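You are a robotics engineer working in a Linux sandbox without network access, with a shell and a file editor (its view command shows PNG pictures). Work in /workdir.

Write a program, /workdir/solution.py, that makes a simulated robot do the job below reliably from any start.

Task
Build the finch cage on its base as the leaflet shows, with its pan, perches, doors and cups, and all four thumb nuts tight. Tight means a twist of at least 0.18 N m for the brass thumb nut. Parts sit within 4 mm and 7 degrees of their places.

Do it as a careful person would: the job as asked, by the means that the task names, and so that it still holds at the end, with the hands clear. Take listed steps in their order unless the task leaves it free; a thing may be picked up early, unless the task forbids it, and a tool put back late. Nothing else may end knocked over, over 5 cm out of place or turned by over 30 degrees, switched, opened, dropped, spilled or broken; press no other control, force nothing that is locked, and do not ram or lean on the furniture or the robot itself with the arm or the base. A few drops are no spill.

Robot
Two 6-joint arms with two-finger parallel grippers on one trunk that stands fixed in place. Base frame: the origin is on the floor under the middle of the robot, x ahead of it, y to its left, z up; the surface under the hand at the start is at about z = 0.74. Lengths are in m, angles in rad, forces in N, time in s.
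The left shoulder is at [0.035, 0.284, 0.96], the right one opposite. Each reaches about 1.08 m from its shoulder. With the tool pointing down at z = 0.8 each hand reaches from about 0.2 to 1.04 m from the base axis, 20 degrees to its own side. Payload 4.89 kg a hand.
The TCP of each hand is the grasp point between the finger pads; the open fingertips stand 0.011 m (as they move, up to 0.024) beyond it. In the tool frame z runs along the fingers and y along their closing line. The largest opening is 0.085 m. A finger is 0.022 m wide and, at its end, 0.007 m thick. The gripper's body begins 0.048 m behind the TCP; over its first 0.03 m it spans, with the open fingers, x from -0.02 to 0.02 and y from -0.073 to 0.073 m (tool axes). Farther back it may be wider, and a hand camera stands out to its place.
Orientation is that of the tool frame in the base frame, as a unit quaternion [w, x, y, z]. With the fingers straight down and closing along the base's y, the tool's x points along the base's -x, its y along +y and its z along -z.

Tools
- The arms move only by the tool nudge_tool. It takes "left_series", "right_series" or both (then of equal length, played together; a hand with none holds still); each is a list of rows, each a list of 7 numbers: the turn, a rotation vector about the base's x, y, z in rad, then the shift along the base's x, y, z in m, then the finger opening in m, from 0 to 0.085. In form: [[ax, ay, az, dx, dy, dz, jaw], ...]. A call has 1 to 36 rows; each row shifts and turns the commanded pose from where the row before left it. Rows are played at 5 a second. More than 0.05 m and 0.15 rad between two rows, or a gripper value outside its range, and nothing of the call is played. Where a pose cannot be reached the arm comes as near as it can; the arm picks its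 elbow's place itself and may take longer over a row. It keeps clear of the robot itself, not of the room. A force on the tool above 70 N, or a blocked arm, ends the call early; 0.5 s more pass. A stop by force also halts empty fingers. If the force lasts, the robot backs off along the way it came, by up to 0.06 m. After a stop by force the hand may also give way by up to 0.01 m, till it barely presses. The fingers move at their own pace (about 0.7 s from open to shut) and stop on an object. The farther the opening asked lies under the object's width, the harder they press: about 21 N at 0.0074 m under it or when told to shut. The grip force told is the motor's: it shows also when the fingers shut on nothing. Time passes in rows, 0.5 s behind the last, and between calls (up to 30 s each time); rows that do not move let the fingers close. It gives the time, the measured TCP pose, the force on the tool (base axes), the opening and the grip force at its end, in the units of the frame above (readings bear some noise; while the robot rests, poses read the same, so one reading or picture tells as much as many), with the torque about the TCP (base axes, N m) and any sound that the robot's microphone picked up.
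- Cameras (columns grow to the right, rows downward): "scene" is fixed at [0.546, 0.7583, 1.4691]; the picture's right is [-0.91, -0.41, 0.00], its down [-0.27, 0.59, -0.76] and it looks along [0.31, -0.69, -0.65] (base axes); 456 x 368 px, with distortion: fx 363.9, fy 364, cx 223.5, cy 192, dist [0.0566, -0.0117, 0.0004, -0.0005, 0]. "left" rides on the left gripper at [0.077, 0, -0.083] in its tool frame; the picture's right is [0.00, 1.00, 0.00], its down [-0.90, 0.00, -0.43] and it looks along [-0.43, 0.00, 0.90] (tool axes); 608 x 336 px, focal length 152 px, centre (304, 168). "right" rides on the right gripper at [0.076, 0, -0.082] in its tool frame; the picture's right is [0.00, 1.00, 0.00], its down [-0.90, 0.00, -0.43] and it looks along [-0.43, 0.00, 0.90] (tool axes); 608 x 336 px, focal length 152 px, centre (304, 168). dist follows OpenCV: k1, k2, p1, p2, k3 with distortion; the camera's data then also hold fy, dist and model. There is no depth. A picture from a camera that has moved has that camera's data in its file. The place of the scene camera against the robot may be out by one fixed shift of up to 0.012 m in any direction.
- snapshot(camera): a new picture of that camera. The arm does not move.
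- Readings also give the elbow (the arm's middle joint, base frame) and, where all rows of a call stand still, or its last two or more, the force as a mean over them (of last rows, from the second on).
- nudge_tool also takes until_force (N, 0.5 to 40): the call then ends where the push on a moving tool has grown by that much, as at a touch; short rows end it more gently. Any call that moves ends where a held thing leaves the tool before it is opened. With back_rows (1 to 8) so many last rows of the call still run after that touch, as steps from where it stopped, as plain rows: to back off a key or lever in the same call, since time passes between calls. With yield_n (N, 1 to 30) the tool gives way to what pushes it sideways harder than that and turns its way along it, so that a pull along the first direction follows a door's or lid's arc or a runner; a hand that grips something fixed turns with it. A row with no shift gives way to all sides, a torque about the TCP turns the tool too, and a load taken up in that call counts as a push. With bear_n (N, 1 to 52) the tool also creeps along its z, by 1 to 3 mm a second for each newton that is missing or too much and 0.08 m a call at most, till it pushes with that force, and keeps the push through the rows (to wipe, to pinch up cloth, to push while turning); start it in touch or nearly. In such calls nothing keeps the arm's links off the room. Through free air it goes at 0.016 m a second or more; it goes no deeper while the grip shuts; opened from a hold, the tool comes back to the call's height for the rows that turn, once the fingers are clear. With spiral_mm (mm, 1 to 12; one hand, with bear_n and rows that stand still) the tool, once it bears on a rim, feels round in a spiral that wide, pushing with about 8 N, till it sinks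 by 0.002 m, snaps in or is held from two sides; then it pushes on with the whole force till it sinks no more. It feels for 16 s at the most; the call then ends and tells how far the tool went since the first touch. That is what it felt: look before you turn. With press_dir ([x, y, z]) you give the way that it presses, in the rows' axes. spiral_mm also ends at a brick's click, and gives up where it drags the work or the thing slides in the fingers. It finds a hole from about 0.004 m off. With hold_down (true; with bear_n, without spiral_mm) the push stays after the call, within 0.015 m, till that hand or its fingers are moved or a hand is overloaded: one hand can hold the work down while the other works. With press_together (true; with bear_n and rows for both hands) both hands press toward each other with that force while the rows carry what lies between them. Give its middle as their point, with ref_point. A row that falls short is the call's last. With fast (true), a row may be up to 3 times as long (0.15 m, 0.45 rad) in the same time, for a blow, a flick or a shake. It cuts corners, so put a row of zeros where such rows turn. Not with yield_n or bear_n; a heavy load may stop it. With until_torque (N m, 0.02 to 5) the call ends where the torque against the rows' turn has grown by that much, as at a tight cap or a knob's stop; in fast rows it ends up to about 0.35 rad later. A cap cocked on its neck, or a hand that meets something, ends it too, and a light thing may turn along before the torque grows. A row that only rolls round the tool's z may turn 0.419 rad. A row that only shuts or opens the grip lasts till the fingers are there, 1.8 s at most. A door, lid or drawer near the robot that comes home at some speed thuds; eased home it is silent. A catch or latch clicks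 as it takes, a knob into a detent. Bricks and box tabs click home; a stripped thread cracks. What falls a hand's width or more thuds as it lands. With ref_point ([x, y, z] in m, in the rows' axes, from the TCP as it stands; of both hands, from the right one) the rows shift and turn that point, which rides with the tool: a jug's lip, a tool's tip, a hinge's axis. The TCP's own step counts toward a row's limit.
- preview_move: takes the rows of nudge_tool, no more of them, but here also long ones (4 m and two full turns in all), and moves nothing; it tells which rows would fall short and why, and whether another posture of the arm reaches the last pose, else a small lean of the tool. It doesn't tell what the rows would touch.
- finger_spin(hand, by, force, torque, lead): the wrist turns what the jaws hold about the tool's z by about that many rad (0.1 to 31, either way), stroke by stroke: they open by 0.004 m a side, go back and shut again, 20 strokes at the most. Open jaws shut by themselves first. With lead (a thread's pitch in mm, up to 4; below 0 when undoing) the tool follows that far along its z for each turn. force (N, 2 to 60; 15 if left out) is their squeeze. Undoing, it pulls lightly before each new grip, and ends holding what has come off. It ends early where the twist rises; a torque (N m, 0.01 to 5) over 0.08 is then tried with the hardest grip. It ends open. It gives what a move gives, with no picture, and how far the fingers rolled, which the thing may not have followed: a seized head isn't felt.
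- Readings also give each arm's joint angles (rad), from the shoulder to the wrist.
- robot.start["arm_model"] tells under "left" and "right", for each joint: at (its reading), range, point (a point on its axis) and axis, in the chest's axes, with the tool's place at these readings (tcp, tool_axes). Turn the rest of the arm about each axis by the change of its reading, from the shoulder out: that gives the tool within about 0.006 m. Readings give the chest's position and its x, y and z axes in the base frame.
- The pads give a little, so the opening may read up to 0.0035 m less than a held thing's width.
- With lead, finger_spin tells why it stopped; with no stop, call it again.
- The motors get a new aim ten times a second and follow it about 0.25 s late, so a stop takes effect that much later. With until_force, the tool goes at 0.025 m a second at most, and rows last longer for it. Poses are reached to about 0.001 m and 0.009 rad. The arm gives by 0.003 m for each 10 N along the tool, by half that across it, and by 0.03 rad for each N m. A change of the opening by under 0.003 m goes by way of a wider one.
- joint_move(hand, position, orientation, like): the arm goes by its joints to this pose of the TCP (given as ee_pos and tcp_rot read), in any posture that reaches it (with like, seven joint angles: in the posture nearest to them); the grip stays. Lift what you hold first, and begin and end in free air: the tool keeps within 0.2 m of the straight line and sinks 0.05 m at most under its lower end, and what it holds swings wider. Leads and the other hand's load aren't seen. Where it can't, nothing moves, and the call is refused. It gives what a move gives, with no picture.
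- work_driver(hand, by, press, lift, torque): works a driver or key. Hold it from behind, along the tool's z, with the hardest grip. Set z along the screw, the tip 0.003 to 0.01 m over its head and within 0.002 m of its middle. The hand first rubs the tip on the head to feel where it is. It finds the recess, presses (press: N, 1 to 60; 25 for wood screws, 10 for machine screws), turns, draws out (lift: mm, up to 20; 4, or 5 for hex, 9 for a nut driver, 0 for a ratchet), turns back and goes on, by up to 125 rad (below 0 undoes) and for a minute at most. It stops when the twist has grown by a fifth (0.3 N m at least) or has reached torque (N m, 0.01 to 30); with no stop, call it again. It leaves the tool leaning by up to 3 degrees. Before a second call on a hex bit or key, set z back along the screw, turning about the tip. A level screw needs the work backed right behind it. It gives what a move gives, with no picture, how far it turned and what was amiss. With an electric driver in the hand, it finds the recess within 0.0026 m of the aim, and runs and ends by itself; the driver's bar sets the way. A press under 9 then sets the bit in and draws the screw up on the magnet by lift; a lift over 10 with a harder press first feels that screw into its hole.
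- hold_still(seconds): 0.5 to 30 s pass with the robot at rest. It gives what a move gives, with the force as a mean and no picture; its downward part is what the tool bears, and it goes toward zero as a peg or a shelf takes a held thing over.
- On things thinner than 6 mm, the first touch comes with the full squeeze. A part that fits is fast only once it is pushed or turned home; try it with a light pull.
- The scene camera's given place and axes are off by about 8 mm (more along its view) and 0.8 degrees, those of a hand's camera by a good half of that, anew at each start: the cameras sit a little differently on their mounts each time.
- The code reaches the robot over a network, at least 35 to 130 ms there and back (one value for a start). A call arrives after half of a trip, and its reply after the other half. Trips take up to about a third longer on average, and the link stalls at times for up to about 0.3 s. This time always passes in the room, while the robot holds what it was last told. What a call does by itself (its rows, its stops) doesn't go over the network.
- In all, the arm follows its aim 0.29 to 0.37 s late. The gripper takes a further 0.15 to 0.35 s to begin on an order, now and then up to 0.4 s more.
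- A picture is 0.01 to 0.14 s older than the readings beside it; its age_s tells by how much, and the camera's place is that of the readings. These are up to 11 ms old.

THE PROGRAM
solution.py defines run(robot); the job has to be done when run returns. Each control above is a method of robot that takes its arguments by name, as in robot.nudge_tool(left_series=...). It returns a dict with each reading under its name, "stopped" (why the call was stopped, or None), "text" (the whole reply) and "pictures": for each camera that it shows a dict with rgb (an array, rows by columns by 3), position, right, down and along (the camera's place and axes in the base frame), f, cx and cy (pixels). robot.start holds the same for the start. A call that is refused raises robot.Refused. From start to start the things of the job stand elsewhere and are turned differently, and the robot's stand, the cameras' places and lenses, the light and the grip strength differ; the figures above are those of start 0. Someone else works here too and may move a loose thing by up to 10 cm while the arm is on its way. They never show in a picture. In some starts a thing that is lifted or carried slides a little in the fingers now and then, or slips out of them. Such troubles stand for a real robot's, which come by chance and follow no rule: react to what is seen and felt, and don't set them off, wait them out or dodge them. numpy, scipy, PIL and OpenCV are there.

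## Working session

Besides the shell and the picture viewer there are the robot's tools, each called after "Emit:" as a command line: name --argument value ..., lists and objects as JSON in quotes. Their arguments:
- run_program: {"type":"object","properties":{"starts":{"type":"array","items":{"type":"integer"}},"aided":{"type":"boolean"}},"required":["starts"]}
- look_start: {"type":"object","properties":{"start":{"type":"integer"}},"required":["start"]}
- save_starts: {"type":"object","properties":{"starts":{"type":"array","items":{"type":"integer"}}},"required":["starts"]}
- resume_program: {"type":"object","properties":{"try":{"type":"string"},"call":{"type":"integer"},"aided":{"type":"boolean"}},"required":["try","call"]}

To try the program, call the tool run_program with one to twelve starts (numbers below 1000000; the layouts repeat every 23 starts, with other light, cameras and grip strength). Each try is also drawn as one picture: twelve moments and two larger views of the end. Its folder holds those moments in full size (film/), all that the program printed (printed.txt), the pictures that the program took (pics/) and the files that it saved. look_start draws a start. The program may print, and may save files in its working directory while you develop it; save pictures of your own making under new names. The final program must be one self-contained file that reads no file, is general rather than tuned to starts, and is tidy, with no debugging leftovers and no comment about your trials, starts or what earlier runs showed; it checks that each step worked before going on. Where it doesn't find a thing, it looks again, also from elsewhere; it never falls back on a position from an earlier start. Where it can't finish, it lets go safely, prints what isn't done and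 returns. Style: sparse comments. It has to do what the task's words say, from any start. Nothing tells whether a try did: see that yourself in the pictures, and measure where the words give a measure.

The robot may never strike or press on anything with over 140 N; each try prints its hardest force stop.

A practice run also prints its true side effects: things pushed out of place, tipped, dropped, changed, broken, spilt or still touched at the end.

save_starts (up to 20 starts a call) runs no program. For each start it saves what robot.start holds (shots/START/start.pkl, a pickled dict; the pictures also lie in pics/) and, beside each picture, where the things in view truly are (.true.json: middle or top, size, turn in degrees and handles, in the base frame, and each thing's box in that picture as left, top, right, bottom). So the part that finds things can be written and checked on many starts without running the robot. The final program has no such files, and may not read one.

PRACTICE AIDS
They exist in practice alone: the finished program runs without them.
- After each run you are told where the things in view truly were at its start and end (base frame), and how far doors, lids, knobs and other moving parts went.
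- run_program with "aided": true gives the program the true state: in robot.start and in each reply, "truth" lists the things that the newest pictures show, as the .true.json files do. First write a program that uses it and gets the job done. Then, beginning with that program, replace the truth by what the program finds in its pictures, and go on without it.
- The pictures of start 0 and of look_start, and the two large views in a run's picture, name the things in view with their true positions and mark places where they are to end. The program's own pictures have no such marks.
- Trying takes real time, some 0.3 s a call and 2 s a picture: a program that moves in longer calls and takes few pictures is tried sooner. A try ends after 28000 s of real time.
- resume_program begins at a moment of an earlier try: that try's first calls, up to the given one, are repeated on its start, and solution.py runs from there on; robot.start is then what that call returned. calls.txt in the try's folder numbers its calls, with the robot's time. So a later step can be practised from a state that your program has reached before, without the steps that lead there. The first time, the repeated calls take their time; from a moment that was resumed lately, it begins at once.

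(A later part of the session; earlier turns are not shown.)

```bash
cd /workdir; cat src/10_geom.py src/20_shape.py
```

```text
"""Builds the finch cage in the leaflet's order: pan, posts, back and front, ends,
perches, doors, roof, thumb nuts, cups.

Poses are 4x4 matrices in metres; the parts' shapes are written in millimetres.
"""
import itertools

import cv2
import numpy as np
from scipy.spatial.distance import cdist
from scipy.spatial.transform import Rotation

MM = 0.001
DEG = np.pi / 180
X, Y, Z = np.eye(3)
SIDES = {"left": 1, "right": -1}


# ---------------------------------------------------------------- poses

def unit(v):
    v = np.asarray(v, float)
    return v / (np.linalg.norm(v, axis=-1, keepdims=True) + 1e-12)


def norm(v):
    return np.linalg.norm(v, axis=-1)


def pose(R=None, p=(0, 0, 0)):
    R, p = np.eye(3) if R is None else np.asarray(R), np.asarray(p, float)
    T = np.zeros(np.broadcast_shapes(R.shape[:-2], p.shape[:-1]) + (4, 4))
    T[..., :3, :3], T[..., :3, 3], T[..., 3, 3] = R, p, 1
    return T


def shift(p):
    return pose(None, p)


def mm(x, y, z):
    return shift(np.array([x, y, z]) * MM)


def turn(v):
    return pose(Rotation.from_rotvec(v).as_matrix())


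def rot(axis, degrees):
    return turn(np.multiply.outer(np.asarray(degrees) * DEG, axis))


def twist(x):
    x = np.asarray(x, float)
    return pose(Rotation.from_rotvec(x[..., 3:]).as_matrix(), x[..., :3])


def rotvec(T):
    return Rotation.from_matrix(T[..., :3, :3]).as_rotvec()


def inv(T):
    R = np.swapaxes(T[..., :3, :3], -1, -2)
    return pose(R, -(R @ T[..., :3, 3:])[..., 0])


def at(T):
    return T[..., :3, 3]


def carry(T, points):
    return points @ np.swapaxes(T[..., :3, :3], -1, -2) + T[..., None, :3, 3]


def spot(T, x, y, z):
    return at(T @ mm(x, y, z))


def about(point, T):
    return shift(point) @ T @ shift(-np.asarray(point))


def mirrored(T, side):
    flip = np.array([1.0, side, 1, 1])
    return T * flip * flip[:, None]


def apart(A, B):
    """Distance and angle between two poses."""
    cos = ((A[..., :3, :3] * B[..., :3, :3]).sum((-1, -2)) - 1) / 2
    return norm(at(A) - at(B)), np.arccos(np.clip(cos, -1, 1))


def between(A, B, step, swing):
    """Poses after A up to B, at most step and swing apart."""
    dist, angle = apart(A, B)
    n = int(max(1, np.ceil(dist / step - 1e-6), np.ceil(angle / swing - 1e-6)))
    t = np.arange(1, n + 1)[:, None] / n
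    return pose((turn(t * rotvec(B @ inv(A))) @ A)[:, :3, :3], at(A) + t * (at(B) - at(A)))


def tool_axes(along, closing):
    """Tool orientation with the fingers along one direction, closing near the other."""
    z = unit(along)
    x = unit(np.cross(closing, z))
    return np.stack(np.broadcast_arrays(x, np.cross(z, x), z), -1)


DOWN = pose(np.diag([-1.0, 1, -1]))


def leaning(lean, heading=0, roll=0):
    """Tool orientation: fingers down, tipped forward by lean, then headed about the vertical."""
    return rot(Z, heading) @ rot(Y, -np.asarray(lean)) @ rot(Z, roll) @ DOWN


def grid(*axes):
    return np.array(list(itertools.product(*axes)), float)


# ---------------------------------------------------------------- the robot's body

SHOULDER = np.array([0.06, 0.42, 0.96])
UPPER_ARM, FOREARM, WRIST_SIDE, WRIST_OUT, WRIST_TO_TCP = 0.425, 0.392, 0.134, 0.1, 0.242
JOINT_LOW = np.array([-2.9, -1.6, 0.0, -1.1, 0.25, -2.98])
JOINT_HIGH = np.array([2.9, 1.9, 2.78, 4.68, 2.89, 2.98])
CAMERA = pose(np.array([[0, 1, 0], [-0.9025, 0, -0.4307], [-0.4307, 0, 0.9025]]).T, (0.077, 0, -0.083))


def solve_arm(side, T):
    """Elbow-up joint angles, spare reach, and the elbow and wrist points for tool poses T."""
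    flip = np.array([1.0, side, 1])
    R = T[..., :3, :3] * flip * flip[:, None]
    wrist = at(T) * flip - SHOULDER - WRIST_TO_TCP * R[..., 2]
    span = np.maximum(np.hypot(wrist[..., 0], wrist[..., 1]), WRIST_SIDE)
    pan = np.arctan2(wrist[..., 1], wrist[..., 0]) + np.arcsin(WRIST_SIDE / span)
    out = np.stack([np.cos(pan), np.sin(pan), 0 * pan], -1)
    across = np.cross(Z, out)
    B = np.stack([out, across, np.broadcast_to(Z, out.shape)], -2) @ R @ DOWN[:3, :3]
    pitch = np.arctan2(B[..., 0, 2], B[..., 2, 2])
    inner = wrist + WRIST_SIDE * across - WRIST_OUT * (
        np.cos(pitch)[..., None] * out - np.sin(pitch)[..., None] * Z)
    dist = norm(inner)
    bend = np.arccos(np.clip((dist**2 - UPPER_ARM**2 - FOREARM**2) / (2 * UPPER_ARM * FOREARM), -1, 1))
    lift = np.arctan2((inner * out).sum(-1), inner[..., 2]) - np.arctan2(
        FOREARM * np.sin(bend), UPPER_ARM + FOREARM * np.cos(bend))
    elbow = UPPER_ARM * (np.sin(lift)[..., None] * out + np.cos(lift)[..., None] * Z)
    q = np.stack([-pan, lift, bend, lift + bend - pitch, np.arccos(np.clip(B[..., 1, 2], -1, 1)),
                  np.arctan2(B[..., 1, 0], B[..., 1, 1])], -1)
    points = np.stack([elbow, inner, inner - WRIST_SIDE * across, wrist], -2)
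    return q, UPPER_ARM + FOREARM - dist, (points + SHOULDER) * flip


def tool_pose(side, q):
    pan, lift, bend, nod, swing, roll = np.moveaxis(q, -1, 0) / DEG
    T = (shift(SHOULDER) @ rot(Z, -pan) @ rot(Y, lift) @ shift(UPPER_ARM * Z) @ rot(Y, bend) @ shift(FOREARM * Z)
         @ rot(Y, -nod) @ shift((WRIST_OUT, -WRIST_SIDE, 0)) @ rot(X, swing - 90) @ shift(-WRIST_TO_TCP * Z)
         @ rot(Z, roll) @ DOWN)
    return mirrored(T, side)


def fingertip(jaw):
    """How far the fingertips stand beyond the TCP."""
    return np.sqrt(0.057**2 - (jaw / 2 - 0.0054) ** 2) - 0.0325


def hand_balls(jaw):
    """The gripper and its camera as balls (x, y, z, radius) in the tool frame; pads first."""
    h, tip = jaw / 2 / MM, fingertip(jaw) / MM
    pads = [(x, s * (h + 3.8), tip - z, 3.8) for s in (1, -1) for x in (-7.8, 0, 7.8)
            for z in (3.2, 10, 17, 24, 31)]
    crank = np.array([55 + h / 6, -63 - h * 0.56])
    knuckle = np.array([h + 25.5, tip - 51])
    links = [(x, h + 8, tip - 42, 8) for x in (-11, 0, 11)]
    links += [(x, h + 17, tip - 46, 7.5) for x in (-6, 6)]
    links += [(x, *(knuckle + t * (crank - knuckle)), 8) for x in (-6, 6) for t in (0, 0.33, 0.66, 1)]
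    links += [(x, (h + 21) / 2, (tip - 122) / 2, 10) for x in (-10, 10)]
    links += [(x, -y, z, r) for x, y, z, r in links]
    body = [(0, 20, -88, 31), (0, -20, -88, 31), (0, 0, -112, 43), (0, 0, -145, 43), (0, 0, -180, 44),
            (0, 0, -215, 46), (0, 0, -255, 50), (62, 0, -120, 14)]
    body += [(82 + 9 * a, 11 * b, -94 + 4.5 * a, 17) for a in (1, -1) for b in (1, -1)]
    return np.array(pads + links + body) * MM


PAD_BALLS = 30
ARM_MIX = np.array([[1 - t, t, 0, 0] for t in np.linspace(0, 1, 8)]
                   + [[0, 1.2, -0.2, 0], [0, 0.5, 0.5, 0], [0, 0, 1.15, -0.15], [0, 0, 0.55, 0.45]])
ARM_RADII = np.array([0.07, 0.055] + [0.048] * 5 + [0.05] * 5)


def moved_balls(T, balls):
    centres = carry(T, balls[:, :3])
    return np.concatenate([centres, np.broadcast_to(balls[:, 3:], centres.shape[:-1] + (1,))], -1)


def arm_balls(side, T):
    centres = ARM_MIX @ solve_arm(side, T)[2]
    return np.concatenate([centres, np.broadcast_to(ARM_RADII[:, None], centres.shape[:-1] + (1,))], -1)


# ---------------------------------------------------------------- shapes

EDGE, WIRE, FLANK = 0, 1, 2


class Shape:
    """Marks that a camera can see (edges, wires, flanks of round bars) and solid boxes."""

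    def __init__(self, spacing=6):
        self.spacing = spacing
        self.marks = np.zeros((0, 16))  # point, direction, two face normals, kind, radius, weight, group
        self.boxes = np.zeros((0, 7))  # middle, half sizes, opaque
        self.group = 0

    def add(self, points, along, n1, n2, kind, radius, weight):
        rest = [np.broadcast_to(v, points.shape) for v in (along, n1, n2)]
        tail = np.broadcast_to([kind, radius * MM, weight, self.group], (len(points), 4))
        self.marks = np.vstack([self.marks, np.hstack([points * MM, *rest, tail])])

    def line(self, a, b, n1=0, n2=0, kind=EDGE, radius=0, weight=1, count=None):
        a, b = np.array(a, float), np.array(b, float)
        n = count or max(2, int(round(norm(b - a) / self.spacing)))
        self.add(a + (np.arange(n)[:, None] + 0.5) / n * (b - a), unit(b - a), n1, n2, kind, radius, weight)

    def wire(self, *path, radius, weight=1, count=None):
        for a, b in zip(path, path[1:]):
            self.line(a, b, kind=WIRE, radius=radius, weight=weight, count=count)

    def bar(self, a, b, radius, weight=1):
        for s in (1, -1):
            self.line(a, b, kind=FLANK, radius=s * radius, weight=weight)

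    def circle(self, middle, radius, face=Z, wall=1, wire=0, weight=1, count=24):
        """A round rim between a flat face and a wall facing out (1) or in (-1), or a wire ring."""
        u = unit(np.cross(face, X if abs(face[0]) < 0.9 else Y))
        angle = (np.arange(count)[:, None] + 0.5) * 2 * np.pi / count
        out = np.cos(angle) * u + np.sin(angle) * np.cross(face, u)
        normals = (0, 0) if wire else (face, out if wall > 0 else face)
        self.add(middle + radius * out, np.cross(face, out), *normals, WIRE if wire else EDGE, wire, weight)

    def outline(self, xs, ys, zs, weight=1):
        """The twelve edges of a box."""
        spans = np.sort(np.array([xs, ys, zs], float))
        for k, i, j in itertools.product(range(3), (0, 1), (0, 1)):
            u, v = (k + 1) % 3, (k + 2) % 3
            ends = np.zeros((2, 3))
            ends[:, k], ends[:, u], ends[:, v] = spans[k], spans[u, i], spans[v, j]
            self.line(*ends, np.eye(3)[u] * (2 * i - 1), np.eye(3)[v] * (2 * j - 1), weight=weight)

    def rim(self, hx, hy, z, trim=0, weight=1):
        """A level rectangle of edges, seen from above."""
        for s in (1, -1):
            self.line((s * hx, trim - hy, z), (s * hx, hy - trim, z), Z, Z, weight=weight)
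            self.line((trim - hx, s * hy, z), (hx - trim, s * hy, z), Z, Z, weight=weight)

    def solid(self, xs, ys, zs, opaque=True):
        spans = np.array([xs, ys, zs], float) * MM
        self.boxes = np.vstack([self.boxes, [*spans.mean(1), *np.ptp(spans, axis=1) / 2, opaque]])

    def block(self, xs, ys, zs, weight=1):
        self.outline(xs, ys, zs, weight)
        self.solid(xs, ys, zs)

    def balls(self, step=0.016):
        """Small balls over the boxes' surfaces, for a part that moves."""
        points = []
        for box in self.boxes:
            half = np.maximum(box[3:6] - 0.0015, 0)
            cells = grid(*(np.linspace(-h, h, int(np.ceil(2 * h / step)) + 1) for h in half))
            points.append(box[:3] + cells[(abs(cells) >= half - 1e-9).any(1)])
        points = np.vstack(points)
        return np.c_[points, np.full(len(points), 0.0015)]


def both(v):
    return -v, v


class Solids:
    """Boxes at poses, for clearance and sight lines."""

    def __init__(self, placed):
        placed = [(boxes, T) for boxes, T in placed if len(boxes)]
        self.frames = np.concatenate([T @ shift(b[:, :3]) for b, T in placed] + [np.zeros((0, 4, 4))])
        boxes = np.vstack([b for b, _ in placed] + [np.zeros((0, 7))])
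        self.half, self.opaque = boxes[:, 3:6], boxes[:, 6] > 0
        self.back = inv(self.frames)
        self.extent = (abs(self.frames[:, :3, :3]) @ self.half[:, :, None])[..., 0]

    def gaps(self, balls, limit=0.03):
        """Each ball's distance to the nearest box, counted up to limit."""
        flat = balls.reshape(-1, 4)
        gaps = np.full(len(flat), limit)
        low = np.ascontiguousarray((flat[:, :3] - flat[:, 3:] - limit).T)
        high = np.ascontiguousarray((flat[:, :3] + flat[:, 3:] + limit).T)
        starts, ends = at(self.frames) - self.extent, at(self.frames) + self.extent
        for k in np.flatnonzero((starts < high.max(1)).all(1) & (ends > low.min(1)).all(1)):
            near = np.flatnonzero((low[2] < ends[k, 2]) & (low[1] < ends[k, 1]) & (high[1] > starts[k, 1]))
            near = near[(low[0, near] < ends[k, 0]) & (high[0, near] > starts[k, 0])]
            if len(near):
                over = abs(carry(self.back[k], flat[near, :3])) - self.half[k]
                dist = norm(np.maximum(over, 0)) + np.minimum(over.max(1), 0)
                gaps[near] = np.minimum(gaps[near], dist - flat[near, 3])
        return gaps.reshape(balls.shape[:-1])

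    def hide(self, eye, points):
        back, half = self.back[self.opaque], self.half[self.opaque, None] - 0.0004
        start = carry(back, eye[None])
        way = carry(back, points) - start + 1e-12
        a, b = (-half - start) / way, (half - start) / way
        enter, leave = np.minimum(a, b).max(-1), np.maximum(a, b).min(-1)
        return ((enter < leave) & (leave > 0) & (enter < 1 - 0.002 / norm(points - eye))).any(0)
```

```bash
cd /workdir; cat src/30_vision.py src/40_parts.py
```

```text
# ---------------------------------------------------------------- seeing

TONES = np.array([[0.33, 0.34, 0.33], [1.1, -1.1, 0], [0.55, 0.55, -1.1]], np.float32)
CONTRAST = 0.035
BINS = 12


class View:
    """One picture of a hand camera, with the robot's balls that may hide things in it."""

    def __init__(self, picture, hand, mount, tool, balls):
        self.hand, self.mount, self.tool, self.balls = hand, mount, tool, balls
        axes = Rotation.from_matrix(np.array([picture[k] for k in ("right", "down", "along")]).T)
        self.given = pose(axes.as_matrix(), picture["position"])
        self.f, self.centre = picture["f"], np.array([picture["cx"], picture["cy"]]) - 0.5
        self.rgb = np.asarray(picture["rgb"])
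        self.size = np.array(self.rgb.shape[1::-1])
        self.tones = cv2.GaussianBlur(np.log(self.rgb.astype(np.float32) + 40) @ TONES.T, (0, 0), 0.5)
        self.maps = {}

    @property
    def T(self):
        return self.given @ self.mount

    def pixels(self, local):
        return self.centre + self.f * local[..., :2] / np.maximum(local[..., 2:], 1e-3)

    def project(self, points):
        return self.pixels(carry(inv(self.T), points))

    def rays(self, uv):
        uv = np.asarray(uv, float)
        return unit(np.concatenate([(uv - self.centre) / self.f, np.ones_like(uv[..., :1])], -1)) @ self.T[:3, :3].T

    def on_level(self, uv, z):
        rays = self.rays(uv)
        return at(self.T) + rays * (z - self.T[2, 3]) / np.minimum(rays[..., 2:], -1e-3)

    def inside(self, uv, border=3):
        return ((uv > border) & (uv < self.size - 1 - border)).all(-1)

    def sees(self, points, solids=None):
        eye = at(self.T)
        to_ball = self.balls[:, :3] - eye
        ahead = (to_ball @ self.T[:3, 2] > 0) & (norm(to_ball) > self.balls[:, 3] + 0.01)
        to_ball, radius = to_ball[ahead], self.balls[ahead, 3] + 0.002
        depth = unit(points - eye) @ to_ball.T
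        behind = (depth > 0) & (depth < norm(points - eye)[:, None] + 0.002) & (
            (to_ball**2).sum(1) - depth**2 < radius**2)
        seen = self.inside(self.project(points)) & ~behind.any(1)
        return seen & ~solids.hide(eye, points) if solids else seen

    def sample(self, image, uv):
        uv = uv.astype(np.float32)
        return cv2.remap(image, uv[..., 0], uv[..., 1], cv2.INTER_CUBIC, borderMode=cv2.BORDER_REPLICATE)

    def line_maps(self, blur):
        """How much of an edge (0) or a wire (1) lies near each pixel, for each direction."""
        if not self.maps:
            cells = np.stack(np.meshgrid(*map(np.arange, self.size)), -1)
            sharp = np.zeros((2, BINS) + self.rgb.shape[:2], np.uint8)
            for k in range(BINS):
                n = np.array([np.cos(k * np.pi / BINS), np.sin(k * np.pi / BINS)])
                taps = cells[:9, :9] - 4
                u, v = taps @ n, taps @ [-n[1], n[0]]
                kernel = u * np.exp(-u**2 / (2 * 0.6**2) - v**2 / (2 * 1.8**2))
                slope = cv2.filter2D(self.tones, -1, (kernel / (kernel * u).sum()).astype(np.float32))
                a, b = (cv2.warpAffine(slope, np.c_[np.eye(2), s * n], tuple(map(int, self.size))) for s in both(1.1))
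                for kind, product in ((EDGE, slope * slope), (WIRE, -a * b)):
                    strength = np.sqrt(np.maximum(product @ np.ones(3, np.float32), 0))
                    sharp[kind, k] = 255 * strength**2 / (strength**2 + CONTRAST**2)
            self.maps[0] = sharp
        if blur not in self.maps:
            disc = cv2.getStructuringElement(cv2.MORPH_ELLIPSE, (2 * blur - 1,) * 2)
            wide = np.array([[cv2.GaussianBlur(cv2.dilate(m, disc), (0, 0), 0.7 * blur) for m in maps]
                             for maps in self.maps[0]])
            clutter = (0.35 * wide.mean(1, keepdims=True, dtype=np.float32)).astype(np.int8)
            self.maps[blur] = (wide // 2).astype(np.int8) - clutter
        return self.maps[blur]


def trace(view, marks, T):
    """Where marks fall in the picture if T takes them to the camera's frame: pixels, normals,
    half widths and whether they face the camera."""
    R = np.swapaxes(T[..., :3, :3], -1, -2)
    points, along = carry(T, marks[:, :3]), marks[:, 3:6] @ R
    side = np.cross(along, unit(points))
    facing = (((marks[:, 6:9] @ R) * points).sum(-1) <= 0) | (((marks[:, 9:12] @ R) * points).sum(-1) <= 0)
    facing &= (norm(side) > 0.25) & (points[..., 2] > 0.015)
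    side = unit(side)
    uv, flank = view.pixels(points), view.pixels(points + side * marks[:, 13:14])
    normal = unit(side[..., :2])
    width = abs(((flank - uv) * normal).sum(-1))
    return np.where(marks[:, 12:13] == FLANK, flank, uv), normal, width, facing


def shown(view, shape, T, placed=()):
    """The marks of a shape at T that this view can show."""
    points = carry(T, shape.marks[:, :3])
    points = points + unit(at(view.T) - points) * abs(shape.marks[:, 13:14]) * 2
    seen = trace(view, shape.marks, inv(view.T) @ T)[3]
    seen[seen] = view.sees(points[seen], Solids([(shape.boxes, T), *placed]))
    return shape.marks[seen]


def profiles(view, marks, T, offsets):
    """How much each mark looks like itself at these pixel offsets across it."""
    uv, normal, width, _ = trace(view, marks, T)
    wire = marks[:, 12:13] == WIRE

    def slope(extra):
        a, b = (view.sample(view.tones, uv[:, None] + normal[:, None] * (offsets + extra + s)[..., None])
                for s in both(0.5))
        return b - a

    half = np.hypot(width, 0.8)[:, None] * wire
    a, b = slope(-half), slope(half)
    opposed = np.maximum(-(a * b).sum(-1), np.clip(width[:, None] - 1, 0, 0.5) * norm(a) * norm(b))
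    return uv, normal, np.where(wire, np.sqrt(opposed), norm(a))


def peaks(view, marks, T, reach, keep=4):
    """The best few places across each mark: their offsets and strengths (0 to 1)."""
    offsets = np.arange(-reach - 0.5, reach + 0.75, 0.5)
    uv, normal, curve = profiles(view, marks, T, offsets)
    before, mid, after = curve[:, :-2], curve[:, 1:-1], curve[:, 2:]
    where = offsets[1:-1] + np.clip(0.25 * (after - before) / (2 * mid - before - after + 1e-9), -0.3, 0.3)
    strength = np.where((mid > before) & (mid >= after), mid, 0)
    best = np.argsort(-strength, 1)[:, :keep]
    strength = np.take_along_axis(strength, best, 1)
    strength = strength**2 / (strength**2 + CONTRAST**2) * np.sqrt(strength / (strength[:, :1] + 1e-9))
    return uv, normal, np.take_along_axis(where, best, 1), strength


def align(sights, slack, reaches):
    """Fits parameters, each expected within its slack of zero, so that marks lie on what the
    pictures show. A sight is (view, function from parameters to marks and their camera-frame pose)."""
    x = np.zeros(len(slack))
    information = np.eye(len(x))
    for reach in reaches if sights else ():
        rows = []
        for view, model in sights:
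            marks, T = model(x * slack)
            uv, normal, where, strength = peaks(view, marks, T, reach)
            moves = [((trace(view, *model((x + step) * slack))[0] - uv) * normal).sum(1) / 0.01
                     for step in 0.01 * np.eye(len(x))]
            rows.append((np.array(moves).T, where, strength, marks[:, 14]))
        J, where, strength, weight = (np.concatenate(column) for column in zip(*rows))
        dx = np.zeros(len(x))
        for sigma in np.geomspace(0.55 * reach, max(0.2 * reach, 0.35), 10):
            odds = strength * np.exp(-0.5 * ((where - (J @ dx)[:, None]) / sigma) ** 2)
            total = odds.sum(1) + 1e-9
            w = weight * total / (total + 0.25) / (2 * sigma) ** 2
            information = (J.T * w) @ J + np.eye(len(x))
            dx = np.linalg.solve(information, (J.T * w) @ ((odds * where).sum(1) / total) - x)
        x = x + dx
    return x * slack, np.sqrt(np.diag(np.linalg.inv(information))) * slack


def agreement(views, shape, T, placed=(), frame=lambda view: np.eye(4)):
    """The share of the visible marks that the pictures show within a pixel or so."""
    found = total = 0
    for view in views:
        marks = shown(view, shape, frame(view) @ T, placed)
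        if len(marks):
            _, _, where, strength = peaks(view, marks, inv(view.T) @ frame(view) @ T, 2)
            found += marks[:, 14] @ (strength * np.exp(-0.5 * (where / 0.7) ** 2)).max(1)
            total += marks[:, 14].sum()
    return found / max(total, 0.25 * shape.marks[:, 14].sum())


def refine(views, shape, T, slack, reaches=(4, 2, 1.5), placed=(), frame=lambda view: np.eye(4), pivot=None):
    """Improves the pose T. Slack is in mm and degrees along the axes of pivot (T itself if left
    out); frame gives, for each view, the pose of whatever T is measured from."""
    pivot = T if pivot is None else pivot
    rest = inv(pivot) @ T
    sights = []
    for view in views:
        marks, lead = shown(view, shape, frame(view) @ T, placed), inv(view.T) @ frame(view) @ pivot
        if len(marks):
            sights.append((view, lambda x, marks=marks, lead=lead: (marks, lead @ twist(x) @ rest)))
    x, _ = align(sights, np.array(slack) * np.repeat([MM, DEG], 3), reaches)
    T = pivot @ twist(x) @ rest
    return T, agreement(views, shape, T, placed, frame)


def likeness(views, marks, poses, blur):
    """A quick score for many poses at once."""
    scores = np.zeros(len(poses))
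    for i in range(0, len(poses), 1500):
        found = total = 0
        for view in views:
            uv, normal, width, facing = trace(view, marks, inv(view.T) @ poses[i:i + 1500])
            weight = marks[:, 14] * facing
            u, v = np.moveaxis(np.clip(uv + 0.5, 0, view.size - 1).astype(int), -1, 0)
            direction = np.rint(np.arctan2(normal[..., 1], normal[..., 0]) * BINS / np.pi).astype(int) % BINS
            inside = view.inside(uv)
            value = view.line_maps(blur)[(marks[:, 12] == WIRE).astype(int), direction, v, u]
            found = found + (weight * inside * value).sum(1)
            total = total + (weight * (0.4 + 0.6 * inside)).sum(1)
        scores[i:i + 1500] = found / np.maximum(total, 1) / 127
    return scores


# ---------------------------------------------------------------- the kit
# The cage's frame lies on the work board under the middle of the base, x towards the leaflet.

TABLE, RECESS, RAIL, POST_TOP, ROOF_TOP, ROD_TOP = -12, 29, 33, 173, 180, 189.5
ROD_X, ROD_Y = 65, 100
BRACKET_X, BRACKET_Z, DOOR_X, RING_Y, RING_Z = 44.5, 92.5, 45, 27, 75.5
OUTLINE, DETAIL, TELLTALE = 0, 1, 2


def fixture_shape():
    s = Shape(12)
    s.rim(48, 83, RAIL, trim=4)
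    s.rim(83, 118, RAIL, trim=33)
    s.line((-245, -435, 0), (-245, 435, 0), Z, Z, weight=0.6)
    s.line((-83, -78, 23), (-83, 78, 23), -X, -X)
    for a in both(1):
        s.line((-240, a * 440, 0), (200, a * 440, 0), Z, Z, weight=0.6)
        s.line((-83, a * 83, 9), (-83, a * 83, 21), -X, -X)
        for b in both(1):
            x, y = a * ROD_X, b * ROD_Y
            s.wire((x, y, 40), (x, y, 180), radius=2.5, weight=1.5)
            s.line((a * 83, b * 91, RECESS), (a * 83, b * 115, RECESS), Z, Z)
            s.line((a * 56, b * 118, RECESS), (a * 80, b * 118, RECESS), Z, Z)
            s.solid((x - 2.5, x + 2.5), (y - 2.5, y + 2.5), (RECESS, ROD_TOP))
            s.solid((a * 63, a * 95), (b * 98, b * 130), (0, 7))
            s.solid((-131 + a * 53, -131 + a * 68), (b * 353, b * 377), (0, 26))
            s.solid((-131 + a * 39, -109 + a * 39), (269 + b * 24, 269 + b * 39), (0, 16))
            s.solid((119 + a * 38, 143 + a * 38), (333 + b * 88, 333 + b * 103), (0, 26))
            s.solid((-137 + a * 32.5, -110 + a * 32.5), (-265 + b * 36, -265 + b * 44), (0, 17), False)
        s.solid((a * 48, a * 83), both(88), (0, RAIL))
        s.solid(both(53), (a * 83, a * 118), (0, RAIL))
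        s.solid(both(83), (a * 83, a * 118), (0, RECESS))
    s.solid(both(83), both(83), (0, 8))
    s.solid((-245, 245), both(440), (-60, 0))
    s.solid((-270, 600), both(1200), (-90, TABLE))
    s.solid((-520, 600), both(1200), (-200, -70), False)
    return s


def leaflet_shape():
    s = Shape(14)
    s.rim(150, 210, 0)
    s.solid(both(150), both(210), (-4, 0))
    s.solid((-150, 60), both(200), (-140, -4))
    return s


def pan_shape():
    s = Shape(8)
    s.block((-2.5, 0), both(80), (0, 22.5))
    s.block((-21, -2.5), both(11), (4, 22))
    s.wire((123.6, -72, 10.8), (123.6, 72, 10.8), radius=0.9)
    for a in both(1):
        s.wire((2, a * 78.8, 10.8), (116, a * 78.8, 10.8), radius=0.9)
    s.solid((0, 125), both(80), (0, 12), False)
    return s


def post_shape():
    s = Shape(10)
    s.outline(both(9.8), both(9.8), (0, 144))
    s.solid(both(10), both(10), (0, 144))
    s.group = DETAIL
    for out in (X, Y, -X, -Y):
        across = np.cross(Z, out)
        for a in both(1):
            foot = 9.8 * out + 3.6 * a * across
            s.line(foot, foot + 144 * Z, out, out, weight=0.6)
            s.line(3.5 * out + a * 4 * across + 144 * Z, 3.5 * out + a * 9.5 * across + 144 * Z, Z, Z)
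    return s


def panel_shape(width, mesh_from=3):
    """A mesh panel standing on z = 0, its outer face towards +y."""
    s = Shape(9)
    x = width / 2 - 1.5
    s.wire((-x, 0, 1.5), (x, 0, 1.5), (x, 0, 136.5), (-x, 0, 136.5), (-x, 0, 1.5), radius=1.5)
    s.solid(both(width / 2), both(1.5), (0, 138), False)
    s.group = DETAIL
    xs = 12.7 * np.arange(-int(x / 12.7), int(x / 12.7) + 1)
    zs = [z for z in 69 + 12.7 * np.arange(-5, 6) if z > mesh_from]
    for x in xs:
        s.wire((x, 0.5, zs[0]), (x, 0.5, zs[-1]), radius=0.45, weight=0.5, count=len(zs) - 1)
    for z in zs:
        s.wire((xs[0], -0.5, z), (xs[-1], -0.5, z), radius=0.45, weight=0.5, count=len(xs) - 1)
    s.group, s.spacing = TELLTALE, 5
    return s


def back_shape(mesh_from=3):
    s = panel_shape(188, mesh_from)
    for x in both(BRACKET_X):
        s.line((x - 6, -13.7, 91.5), (x + 6, -13.7, 91.5))
        for a in both(1):
            s.wire((x + a * 10, -2, 103.5), (x + a * 10, -13.5, 103.5), radius=0.6)
        s.solid((x - 10.5, x + 10.5), (-13.5, -1.5), (91, 104), False)
    return s


def front_shape():
    s = back_shape(mesh_from=60)
    s.spacing = 8
    for x in both(DOOR_X):
        s.wire((x - 20, 0, 11), (x + 20, 0, 11), radius=1.2)
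        s.wire((x - 20, 0, 56.5), (x + 20, 0, 56.5), radius=1.2)
        for a in both(1):
            for edge in (25.9, 34.3):
                s.line((x + a * edge, 7.5, 5), (x + a * edge, 7.5, 48))
            s.solid((x + a * 25.9, x + a * 34.3), (1.5, 8), (0, 58))
    return s


def end_shape():
    s = panel_shape(118)
    s.circle(np.array([0, RING_Y, RING_Z]), 19.5, wire=0.9)
    for x in both(5):
        s.wire((x, -1.5, 61), (x, -1.5, 74), radius=0.9)
    s.solid(both(20), (1.5, 47.5), (RING_Z - 1.5, RING_Z + 1.5), False)
    return s


def door_shape():
    s = Shape(6)
    s.wire((-28.8, 0, 1.2), (28.8, 0, 1.2), (28.8, 0, 58.8), (-28.8, 0, 58.8), (-28.8, 0, 1.2), radius=1.2)
    s.solid(both(30), both(1.2), (0, 60), False)
    s.group = DETAIL
    for k in 9.5 * np.arange(-2.5, 3):
        s.wire((k, 0, 6.25), (k, 0, 53.75), radius=0.5, weight=0.5, count=5)
        s.wire((-23.75, 0, 30 + k), (23.75, 0, 30 + k), radius=0.5, weight=0.5, count=5)
    s.group = TELLTALE
    s.block(both(5.9), (1.2, 21), (35.5, 52.5))
    return s


def perch_shape():
    s = Shape(7)
    s.bar(-61.5 * X, 61.5 * X, 5)
    for a in both(1):
        s.circle(a * 61.5 * X, 5, a * X, weight=1.5, count=10)
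    s.solid(both(61.5), both(5), both(5), False)
    return s


def roof_shape():
    s = Shape(11)
    s.rim(76, 112, 7)
    s.rim(53.5, 88.5, 7)
    s.bar((0, -29, 41.5), (0, 29, 41.5), 6.7)
    s.solid(both(6.7), both(29), (35, 48))
    s.solid(both(54), both(89), (0, 5), False)
    s.group = DETAIL
    for a in both(1):
        s.line((a * 76, -110, 0), (a * 76, 110, 0), a * X, a * X, weight=0.5)
        s.line((-74, a * 112, 0), (74, a * 112, 0), a * Y, a * Y, weight=0.5)
        s.wire((0, a * 38, 8), (0, a * 38, 36), radius=1.3)
        s.solid((a * 53.5, a * 76), both(112), (0, 7))
        s.solid(both(54), (a * 88.5, a * 112), (0, 7))
        s.solid(both(1.5), (a * 29, a * 39.5), (5, 43), False)
        for b in both(1):
            s.circle(np.array([a * ROD_X, b * ROD_Y, 7]), 2.9, wall=-1, count=8)
    return s


def nut_shape():
    s = Shape(3)
    s.circle(13 * Z, 13)
    s.solid(both(13), both(13), (0, 13), False)
    s.group = DETAIL
    s.circle(13 * Z, 2.5, wall=-1, count=8)
    s.circle(3 * Z, 13, -Z, weight=0.7)
    s.bar(3 * Z, 13 * Z, 13)
    return s


def cup_shape():
    s = Shape(4)
    s.circle(36.8 * Z, 21.8)
    s.bar(22 * Z, 34 * Z, 20.3)
    s.bar(1 * Z, 17 * Z, 14.3)
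    s.circle(0.3 * Z, 13.7, -Z, count=16)
    s.circle(20.8 * Z, 19.8, -Z)
    s.solid(both(22), both(22), (20, 38), False)
    s.solid(both(15), both(15), (0, 20), False)
    for hx, hy in ((19, 9), (15, 15), (9, 19)):
        s.solid(both(hx), both(hy), (22, 36))
    return s


FIXTURE, LEAFLET = fixture_shape(), leaflet_shape()
LEAFLET_POSE = mm(174.6, 0, 136) @ rot(Y, -60)
```

```bash
cd /workdir; cat src/50_rig.py; cat solution.py; cat dev/off.py dev/build.py dev/fitfix.py
```

```text
# ---------------------------------------------------------------- moving

OPEN = 0.085
ROW_STEP, ROW_SWING = 0.046, 0.14
REST = shift((0.58, 0.36, 1.08)) @ leaning(15)


class Trouble(Exception):
    pass


class Hand:
    def __init__(self, name):
        self.name, self.side = name, SIDES[name]
        self.rest = mirrored(REST, self.side)
        self.jaw, self.mount, self.camera = OPEN, np.eye(4), CAMERA
        self.held = self.grip = self.other = None

    def read(self, reply):
        w, x, y, z = reply[self.name + "_tcp_rot"]
        self.T = pose(Rotation.from_quat([x, y, z, w]).as_matrix(), reply[self.name + "_ee_pos"])
        self.width = float(np.clip(reply[self.name + "_width"], 0, OPEN))
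        self.force = np.array(reply[self.name + "_force"], float)
        self.torque = np.array(reply[self.name + "_ft_torque"], float)

    def balls(self, T=None, width=None, load=True):
        T = self.T if T is None else T
        balls = [moved_balls(T, hand_balls(self.width if width is None else width)), arm_balls(self.side, T)]
        if load and self.held:
            balls.append(moved_balls(T @ self.grip, self.held.kind.balls))
        return np.concatenate(balls, -2)

    def reaches(self, T, spare=0.004):
        q, left, _ = solve_arm(self.side, T)
        return (left > spare) & ((q > JOINT_LOW) & (q < JOINT_HIGH)).all(-1)


def ball_gaps(balls, others, limit=0.05):
    """For each set of balls, its distance to another set, counted up to limit."""
    flat = balls.reshape(-1, 4)
    gaps = np.full(len(flat), limit)
    for group in np.array_split(others, max(1, len(others) // 24)):
        middle = group[:, :3].mean(0)
        size = (norm(group[:, :3] - middle) + group[:, 3]).max()
        near = np.flatnonzero(norm(flat[:, :3] - middle) - flat[:, 3] < size + limit)
        if len(near):
            dist = (cdist(flat[near, :3], group[:, :3]) - group[:, 3]).min(1) - flat[near, 3]
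            gaps[near] = np.minimum(gaps[near], dist)
    return gaps.reshape(balls.shape[:-1]).min(-1)


def paced(path, step=ROW_STEP, swing=ROW_SWING):
    """Picks rows from a finely divided path, starting and ending gently."""
    dist, angle = apart(path[:-1], path[1:])
    progress = np.r_[0, np.cumsum(np.maximum(dist / step, angle / swing))]
    n = int(np.ceil(progress[-1] + 1))
    speed = np.minimum(1, 0.5 + np.minimum(np.arange(n), np.arange(n)[::-1]))
    rows = []
    for i in np.interp(np.cumsum(speed) / speed.sum() * progress[-1], progress, np.arange(len(path))):
        k = min(int(i), len(path) - 2)
        A, B = path[k], path[k + 1]
        rows.append(pose((turn((i - k) * rotvec(B @ inv(A))) @ A)[:3, :3], at(A) + (i - k) * (at(B) - at(A))))
    return np.array(rows)


class Rig:
    """The two arms and their cameras among the things that they have to keep clear of."""

    def __init__(self, robot):
        self.robot = robot
        self.left, self.right = self.hands = Hand("left"), Hand("right")
        self.left.other, self.right.other = self.right, self.left
        self.cage = None
        self.parts = []
        self.random = np.random.default_rng(0)
        for hand in self.hands:
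            hand.read(robot.start)

    def placed(self, without=()):
        if self.cage is None:
            return []
        skip = [*without, self.left.held, self.right.held]
        return [(FIXTURE.boxes, self.cage), (LEAFLET.boxes, self.cage @ LEAFLET_POSE)] + [
            (p.kind.shape.boxes, p.T) for p in self.parts if p.T is not None and p not in skip]

    def play(self, paths, jaws=None, **options):
        """Takes each hand through its poses, one a row. Returns why it stopped early, if it did."""
        n = max(len(path) for path in paths.values())
        series = {}
        for hand, path in paths.items():
            path = np.array([hand.T, *path] + [path[-1]] * (n - len(path)))
            opening = np.broadcast_to(hand.jaw if jaws is None else jaws[hand], n)
            series[hand.name + "_series"] = np.c_[rotvec(path[1:] @ inv(path[:-1])), np.diff(at(path), axis=0), opening]
            hand.jaw = float(opening[-1])
        for rows in np.array_split(np.arange(n), -(-n // 36)):
            reply = self.robot.nudge_tool(**{k: v[rows].tolist() for k, v in series.items()}, **options)
            for hand in self.hands:
                hand.read(reply)
            if reply["stopped"]:
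                return str(reply["stopped"])
        return None

    def snap(self, hand):
        picture = self.robot.snapshot(camera=hand.name)["pictures"][hand.name]
        balls = np.vstack([h.balls(load=False) for h in self.hands])
        return View(picture, hand.name, hand.mount, hand.T, balls)
import sys; sys.path.insert(0,'/workdir/dev')
from sol import *
SURVEY = [(-220, 200, 260, 0, 0, 0), (-220, 160, 170, 58, -15, 0), (-60, 220, 270, 35, -60, -25), (20, 290, 280, 35, 0, 0),
          (-20, 480, 260, 25, 0, 0), (-130, 430, 270, 5, 0, 0), (-235, 500, 250, 0, 0, 0), (-170, 330, 280, 0, 0, 80)]
def run(robot):
    import time;t=time.time()
    r=Rig(robot)
    C=np.array([x['centre'] for x in robot.start['truth'] if 'pan' in x['name']][0])+[0.165,0,0];C[2]=0.752
    def view(goals):
        paths={}
        for h in r.hands:
            T=goals(h)
            while not h.reaches(T,0.008): T=shift(-0.01*X)@T
            paths[h]=[*paced(tool_pose(h.side,np.linspace(solve_arm(h.side,h.T)[0],solve_arm(h.side,T)[0],30))),T]
        s=r.play(paths)
        if s:print(s)
        for h in r.hands:
            if apart(h.T,paths[h][-1])[0]>0.002: print(apart(h.T,paths[h][-1]))
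            r.snap(h)
    view(lambda h:mirrored(shift((0.76,0.22,1.09))@leaning(20),h.side))
    for x,y,z,*a in SURVEY:
        view(lambda h:shift(C)@mirrored(mm(x,y,z)@leaning(*a)@shift(-at(CAMERA)),h.side))
    print(int(t)%1000,int(time.time()-t))
# offline helpers
import build,json,glob,os,sys,time,pickle
from sol import *
np.set_printoptions(precision=2,suppress=True,linewidth=200)
def loadpic(f):
    d=json.load(open(f[:-4]+'.json'));d['rgb']=cv2.imread(f)[...,::-1].copy();return d
def load(f,jaw=0.085,mount=None):
    d=loadpic(f);h='left' if 'left' in os.path.basename(f) else 'right'
    v=View(d,h,np.eye(4) if mount is None else mount[h],None,None);v.tool=v.given@inv(CAMERA);v.balls=moved_balls(v.tool,hand_balls(jaw));v.name=os.path.basename(f)[:3];return v
def views(run,ids=None,mount=None):
    fs=[f for f in sorted(glob.glob(f'/workdir/runs/{run}/pics/*.png')) if 'scene' not in f and (ids is None or int(os.path.basename(f).split('_')[0]) in ids)]
    return [load(f,mount=mount) for f in fs]
def draw(v,items,s=3,placed=(),crop=None,gain=1,pad=15):
    im=cv2.resize(v.rgb[...,::-1],None,fx=s,fy=s,interpolation=cv2.INTER_CUBIC);U=[]
    if gain!=1: im=(255*(im/255.)**(1/gain)).astype(np.uint8)
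    for k,(sh,T) in enumerate(items):
        m=shown(v,sh,T,placed)
        if not len(m):continue
        uv=trace(v,m,inv(v.T)@T)[0];U.append(uv)
        for u in uv: cv2.circle(im,tuple(((u+.5)*s*4-2).round().astype(int).tolist()),4,[(0,255,0),(255,0,255),(255,255,0)][k%3],-1,cv2.LINE_AA,2)
    if crop=='auto':
        if not U: return im[:10,:10]
        U=np.vstack(U);crop=[*np.maximum(U.min(0)-pad,0),*(U.max(0)+pad)]
    if crop is not None: x0,y0,x1,y1=[int(c*s) for c in crop];im=im[y0:y1,x0:x1]
    im=im[::-1,::-1].copy();cv2.putText(im,str(getattr(v,'name','')),(3,14),0,0.5,(0,255,255),1);return im
def save(rows,f='/tmp/a.png'):
    def pad(i,h,w): return cv2.copyMakeBorder(i,0,h-i.shape[0],0,w-i.shape[1],0)
    rows=[np.hstack([pad(i,max(j.shape[0] for j in r),i.shape[1]+4) for i in r]) for r in rows]
    cv2.imwrite(f,np.vstack([pad(r,r.shape[0]+4,max(j.shape[1] for j in rows)) for r in rows]))
def flow(ims,f='/tmp/a.png',W=1850):
    rows=[[]]
    for i in ims:
        if rows[-1] and sum(j.shape[1] for j in rows[-1])+i.shape[1]>W: rows.append([])
        rows[-1].append(i)
    save(rows,f)
def rect(v,T,r1,r2,s=5,g=10,gain=1,ax=(X,Y)):
    a,b=np.meshgrid(np.arange(r1[0],r1[1],1/s),np.arange(r2[1],r2[0],-1/s))
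    uv=v.project(carry(T,(a[...,None]*ax[0]+b[...,None]*ax[1])*MM)).astype(np.float32);im=cv2.remap(v.rgb[...,::-1],uv[...,0],uv[...,1],cv2.INTER_CUBIC)
    im=(255*(im/255.)**(1/gain)).astype(np.uint8)
    for x in range(int(np.ceil(r1[0]/g))*g,r1[1],g):
        U=int((x-r1[0])*s)
        if x%(2*g)==0 or s*g>45:cv2.putText(im,str(x),(U-10,12),0,0.4,(0,255,0),1)
        for y in range(int(np.ceil(r2[0]/g))*g,r2[1],g):
            V=int((r2[1]-y)*s);cv2.drawMarker(im,(U,V),(0,255,0),cv2.MARKER_CROSS,4);cv2.putText(im,str(y),(0,V+4),0,0.4,(0,255,0),1)
    return im
import glob,sys
src=''.join(open(f).read() for f in sorted(glob.glob('/workdir/src/[0-9]*.py')))
open('/workdir/dev/sol.py','w').write(src)
from off import *
import ba
G=dict(hx=83,hy=118,top=33,ix=48,iy=83,rx=65,ry=100,rr=2.4,bx=-245,by=440,lx0=99.6,lz0=6.2,lx1=249.6,lz1=265.7,ly=210,rec=29,cx=53,cy=89,sy=83,sz=23,fl=6)
def fixture(g):
    s=Shape(12);globals().update(g)
    L=lambda a,b,n1=Z,n2=Z,c=12,**k:s.line(a,b,n1,n2,count=c,**k)
    for a in both(1):
        L((a*hx,-85,top),(a*hx,85,top));L((-50,a*hy,top),(50,a*hy,top))
        L((a*ix,-78,top),(a*ix,78,top));L((-45,a*iy,top),(45,a*iy,top))
        L((-240,a*by,0),(200,a*by,0),c=20)
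        L((lx0,a*ly,lz0),(lx1,a*ly,lz1),-X,-X,c=24)
        L((-60,a*hy,0),(60,a*hy,0),a*Y,a*Y)
        L((-hx,a*sy,8),(-hx,a*sy,18),-X,-X,3)
        for b in both(1):
            s.wire((a*rx,b*ry,45),(a*rx,b*ry,175),radius=rr,count=14)
            L((a*hx,b*92,rec),(a*hx,b*113,rec),c=3);L((a*56,b*hy,rec),(a*77,b*hy,rec),c=3)
            L((a*cx,b*92,top),(a*cx,b*113,top),c=3);L((a*56,b*cy,top),(a*77,b*cy,top),c=3)
    L((bx,-430,0),(bx,430,0),c=40)
    L((lx0,-200,lz0),(lx0,200,lz0),c=20);L((lx1,-200,lz1),(lx1,200,lz1),-X,-X,c=20)
    L((-hx,-78,sz),(-hx,78,sz),-X,-X)
    s.solid(both(79),both(115),(0,27))
    return s
runs={'005_start2':(860,-50),'006_start0':(910,0),'006_start9':(860,100),'006_start13':(910,0)}
out={}
for run,o in runs.items():
    M={h:twist(ba.calib(sorted(glob.glob(f'../runs/{run}/pics/*{h}.png')))[:6]) for h in SIDES}
    V=views(run,mount=M);O=mm(*o,752);keys=list(G)
    g0=np.array([G[k] for k in keys],float);cache={}
    def shp(x):
        k=x.tobytes()
        if k not in cache: cache[k]=fixture(dict(zip(keys,g0+x))).marks
        return cache[k]
    s0=fixture(G);s0.marks[:,15]=np.arange(len(s0.marks));S=[]
    for v in V:
        idx=shown(v,s0,O)[:,15].astype(int)
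        k=0 if v.hand=='left' else 6
        if len(idx):S.append((v,lambda x,v=v,idx=idx,k=k:(shp(x[14:])[idx],inv(v.T@twist(x[k:k+6]))@O@mm(x[12],x[13],0))))
    x,e=align(S,np.r_[[.003]*12,[0.1]*2,[0.5]*len(keys)],(5,4,3,2,1.5,1.5))
    for h,k in (('left',0),('right',6)): M[h]=M[h]@twist(x[k:k+6]);print(h,at(M[h])*1000,rotvec(M[h])*1000,e[k:k+6]*1000)
    print(run,x[12:14],' '.join(f'{k}={a:.1f}' for k,a in zip(keys,g0+x[14:])))
    out[run]=M
pickle.dump(out,open('mounts.pkl','wb'))
```

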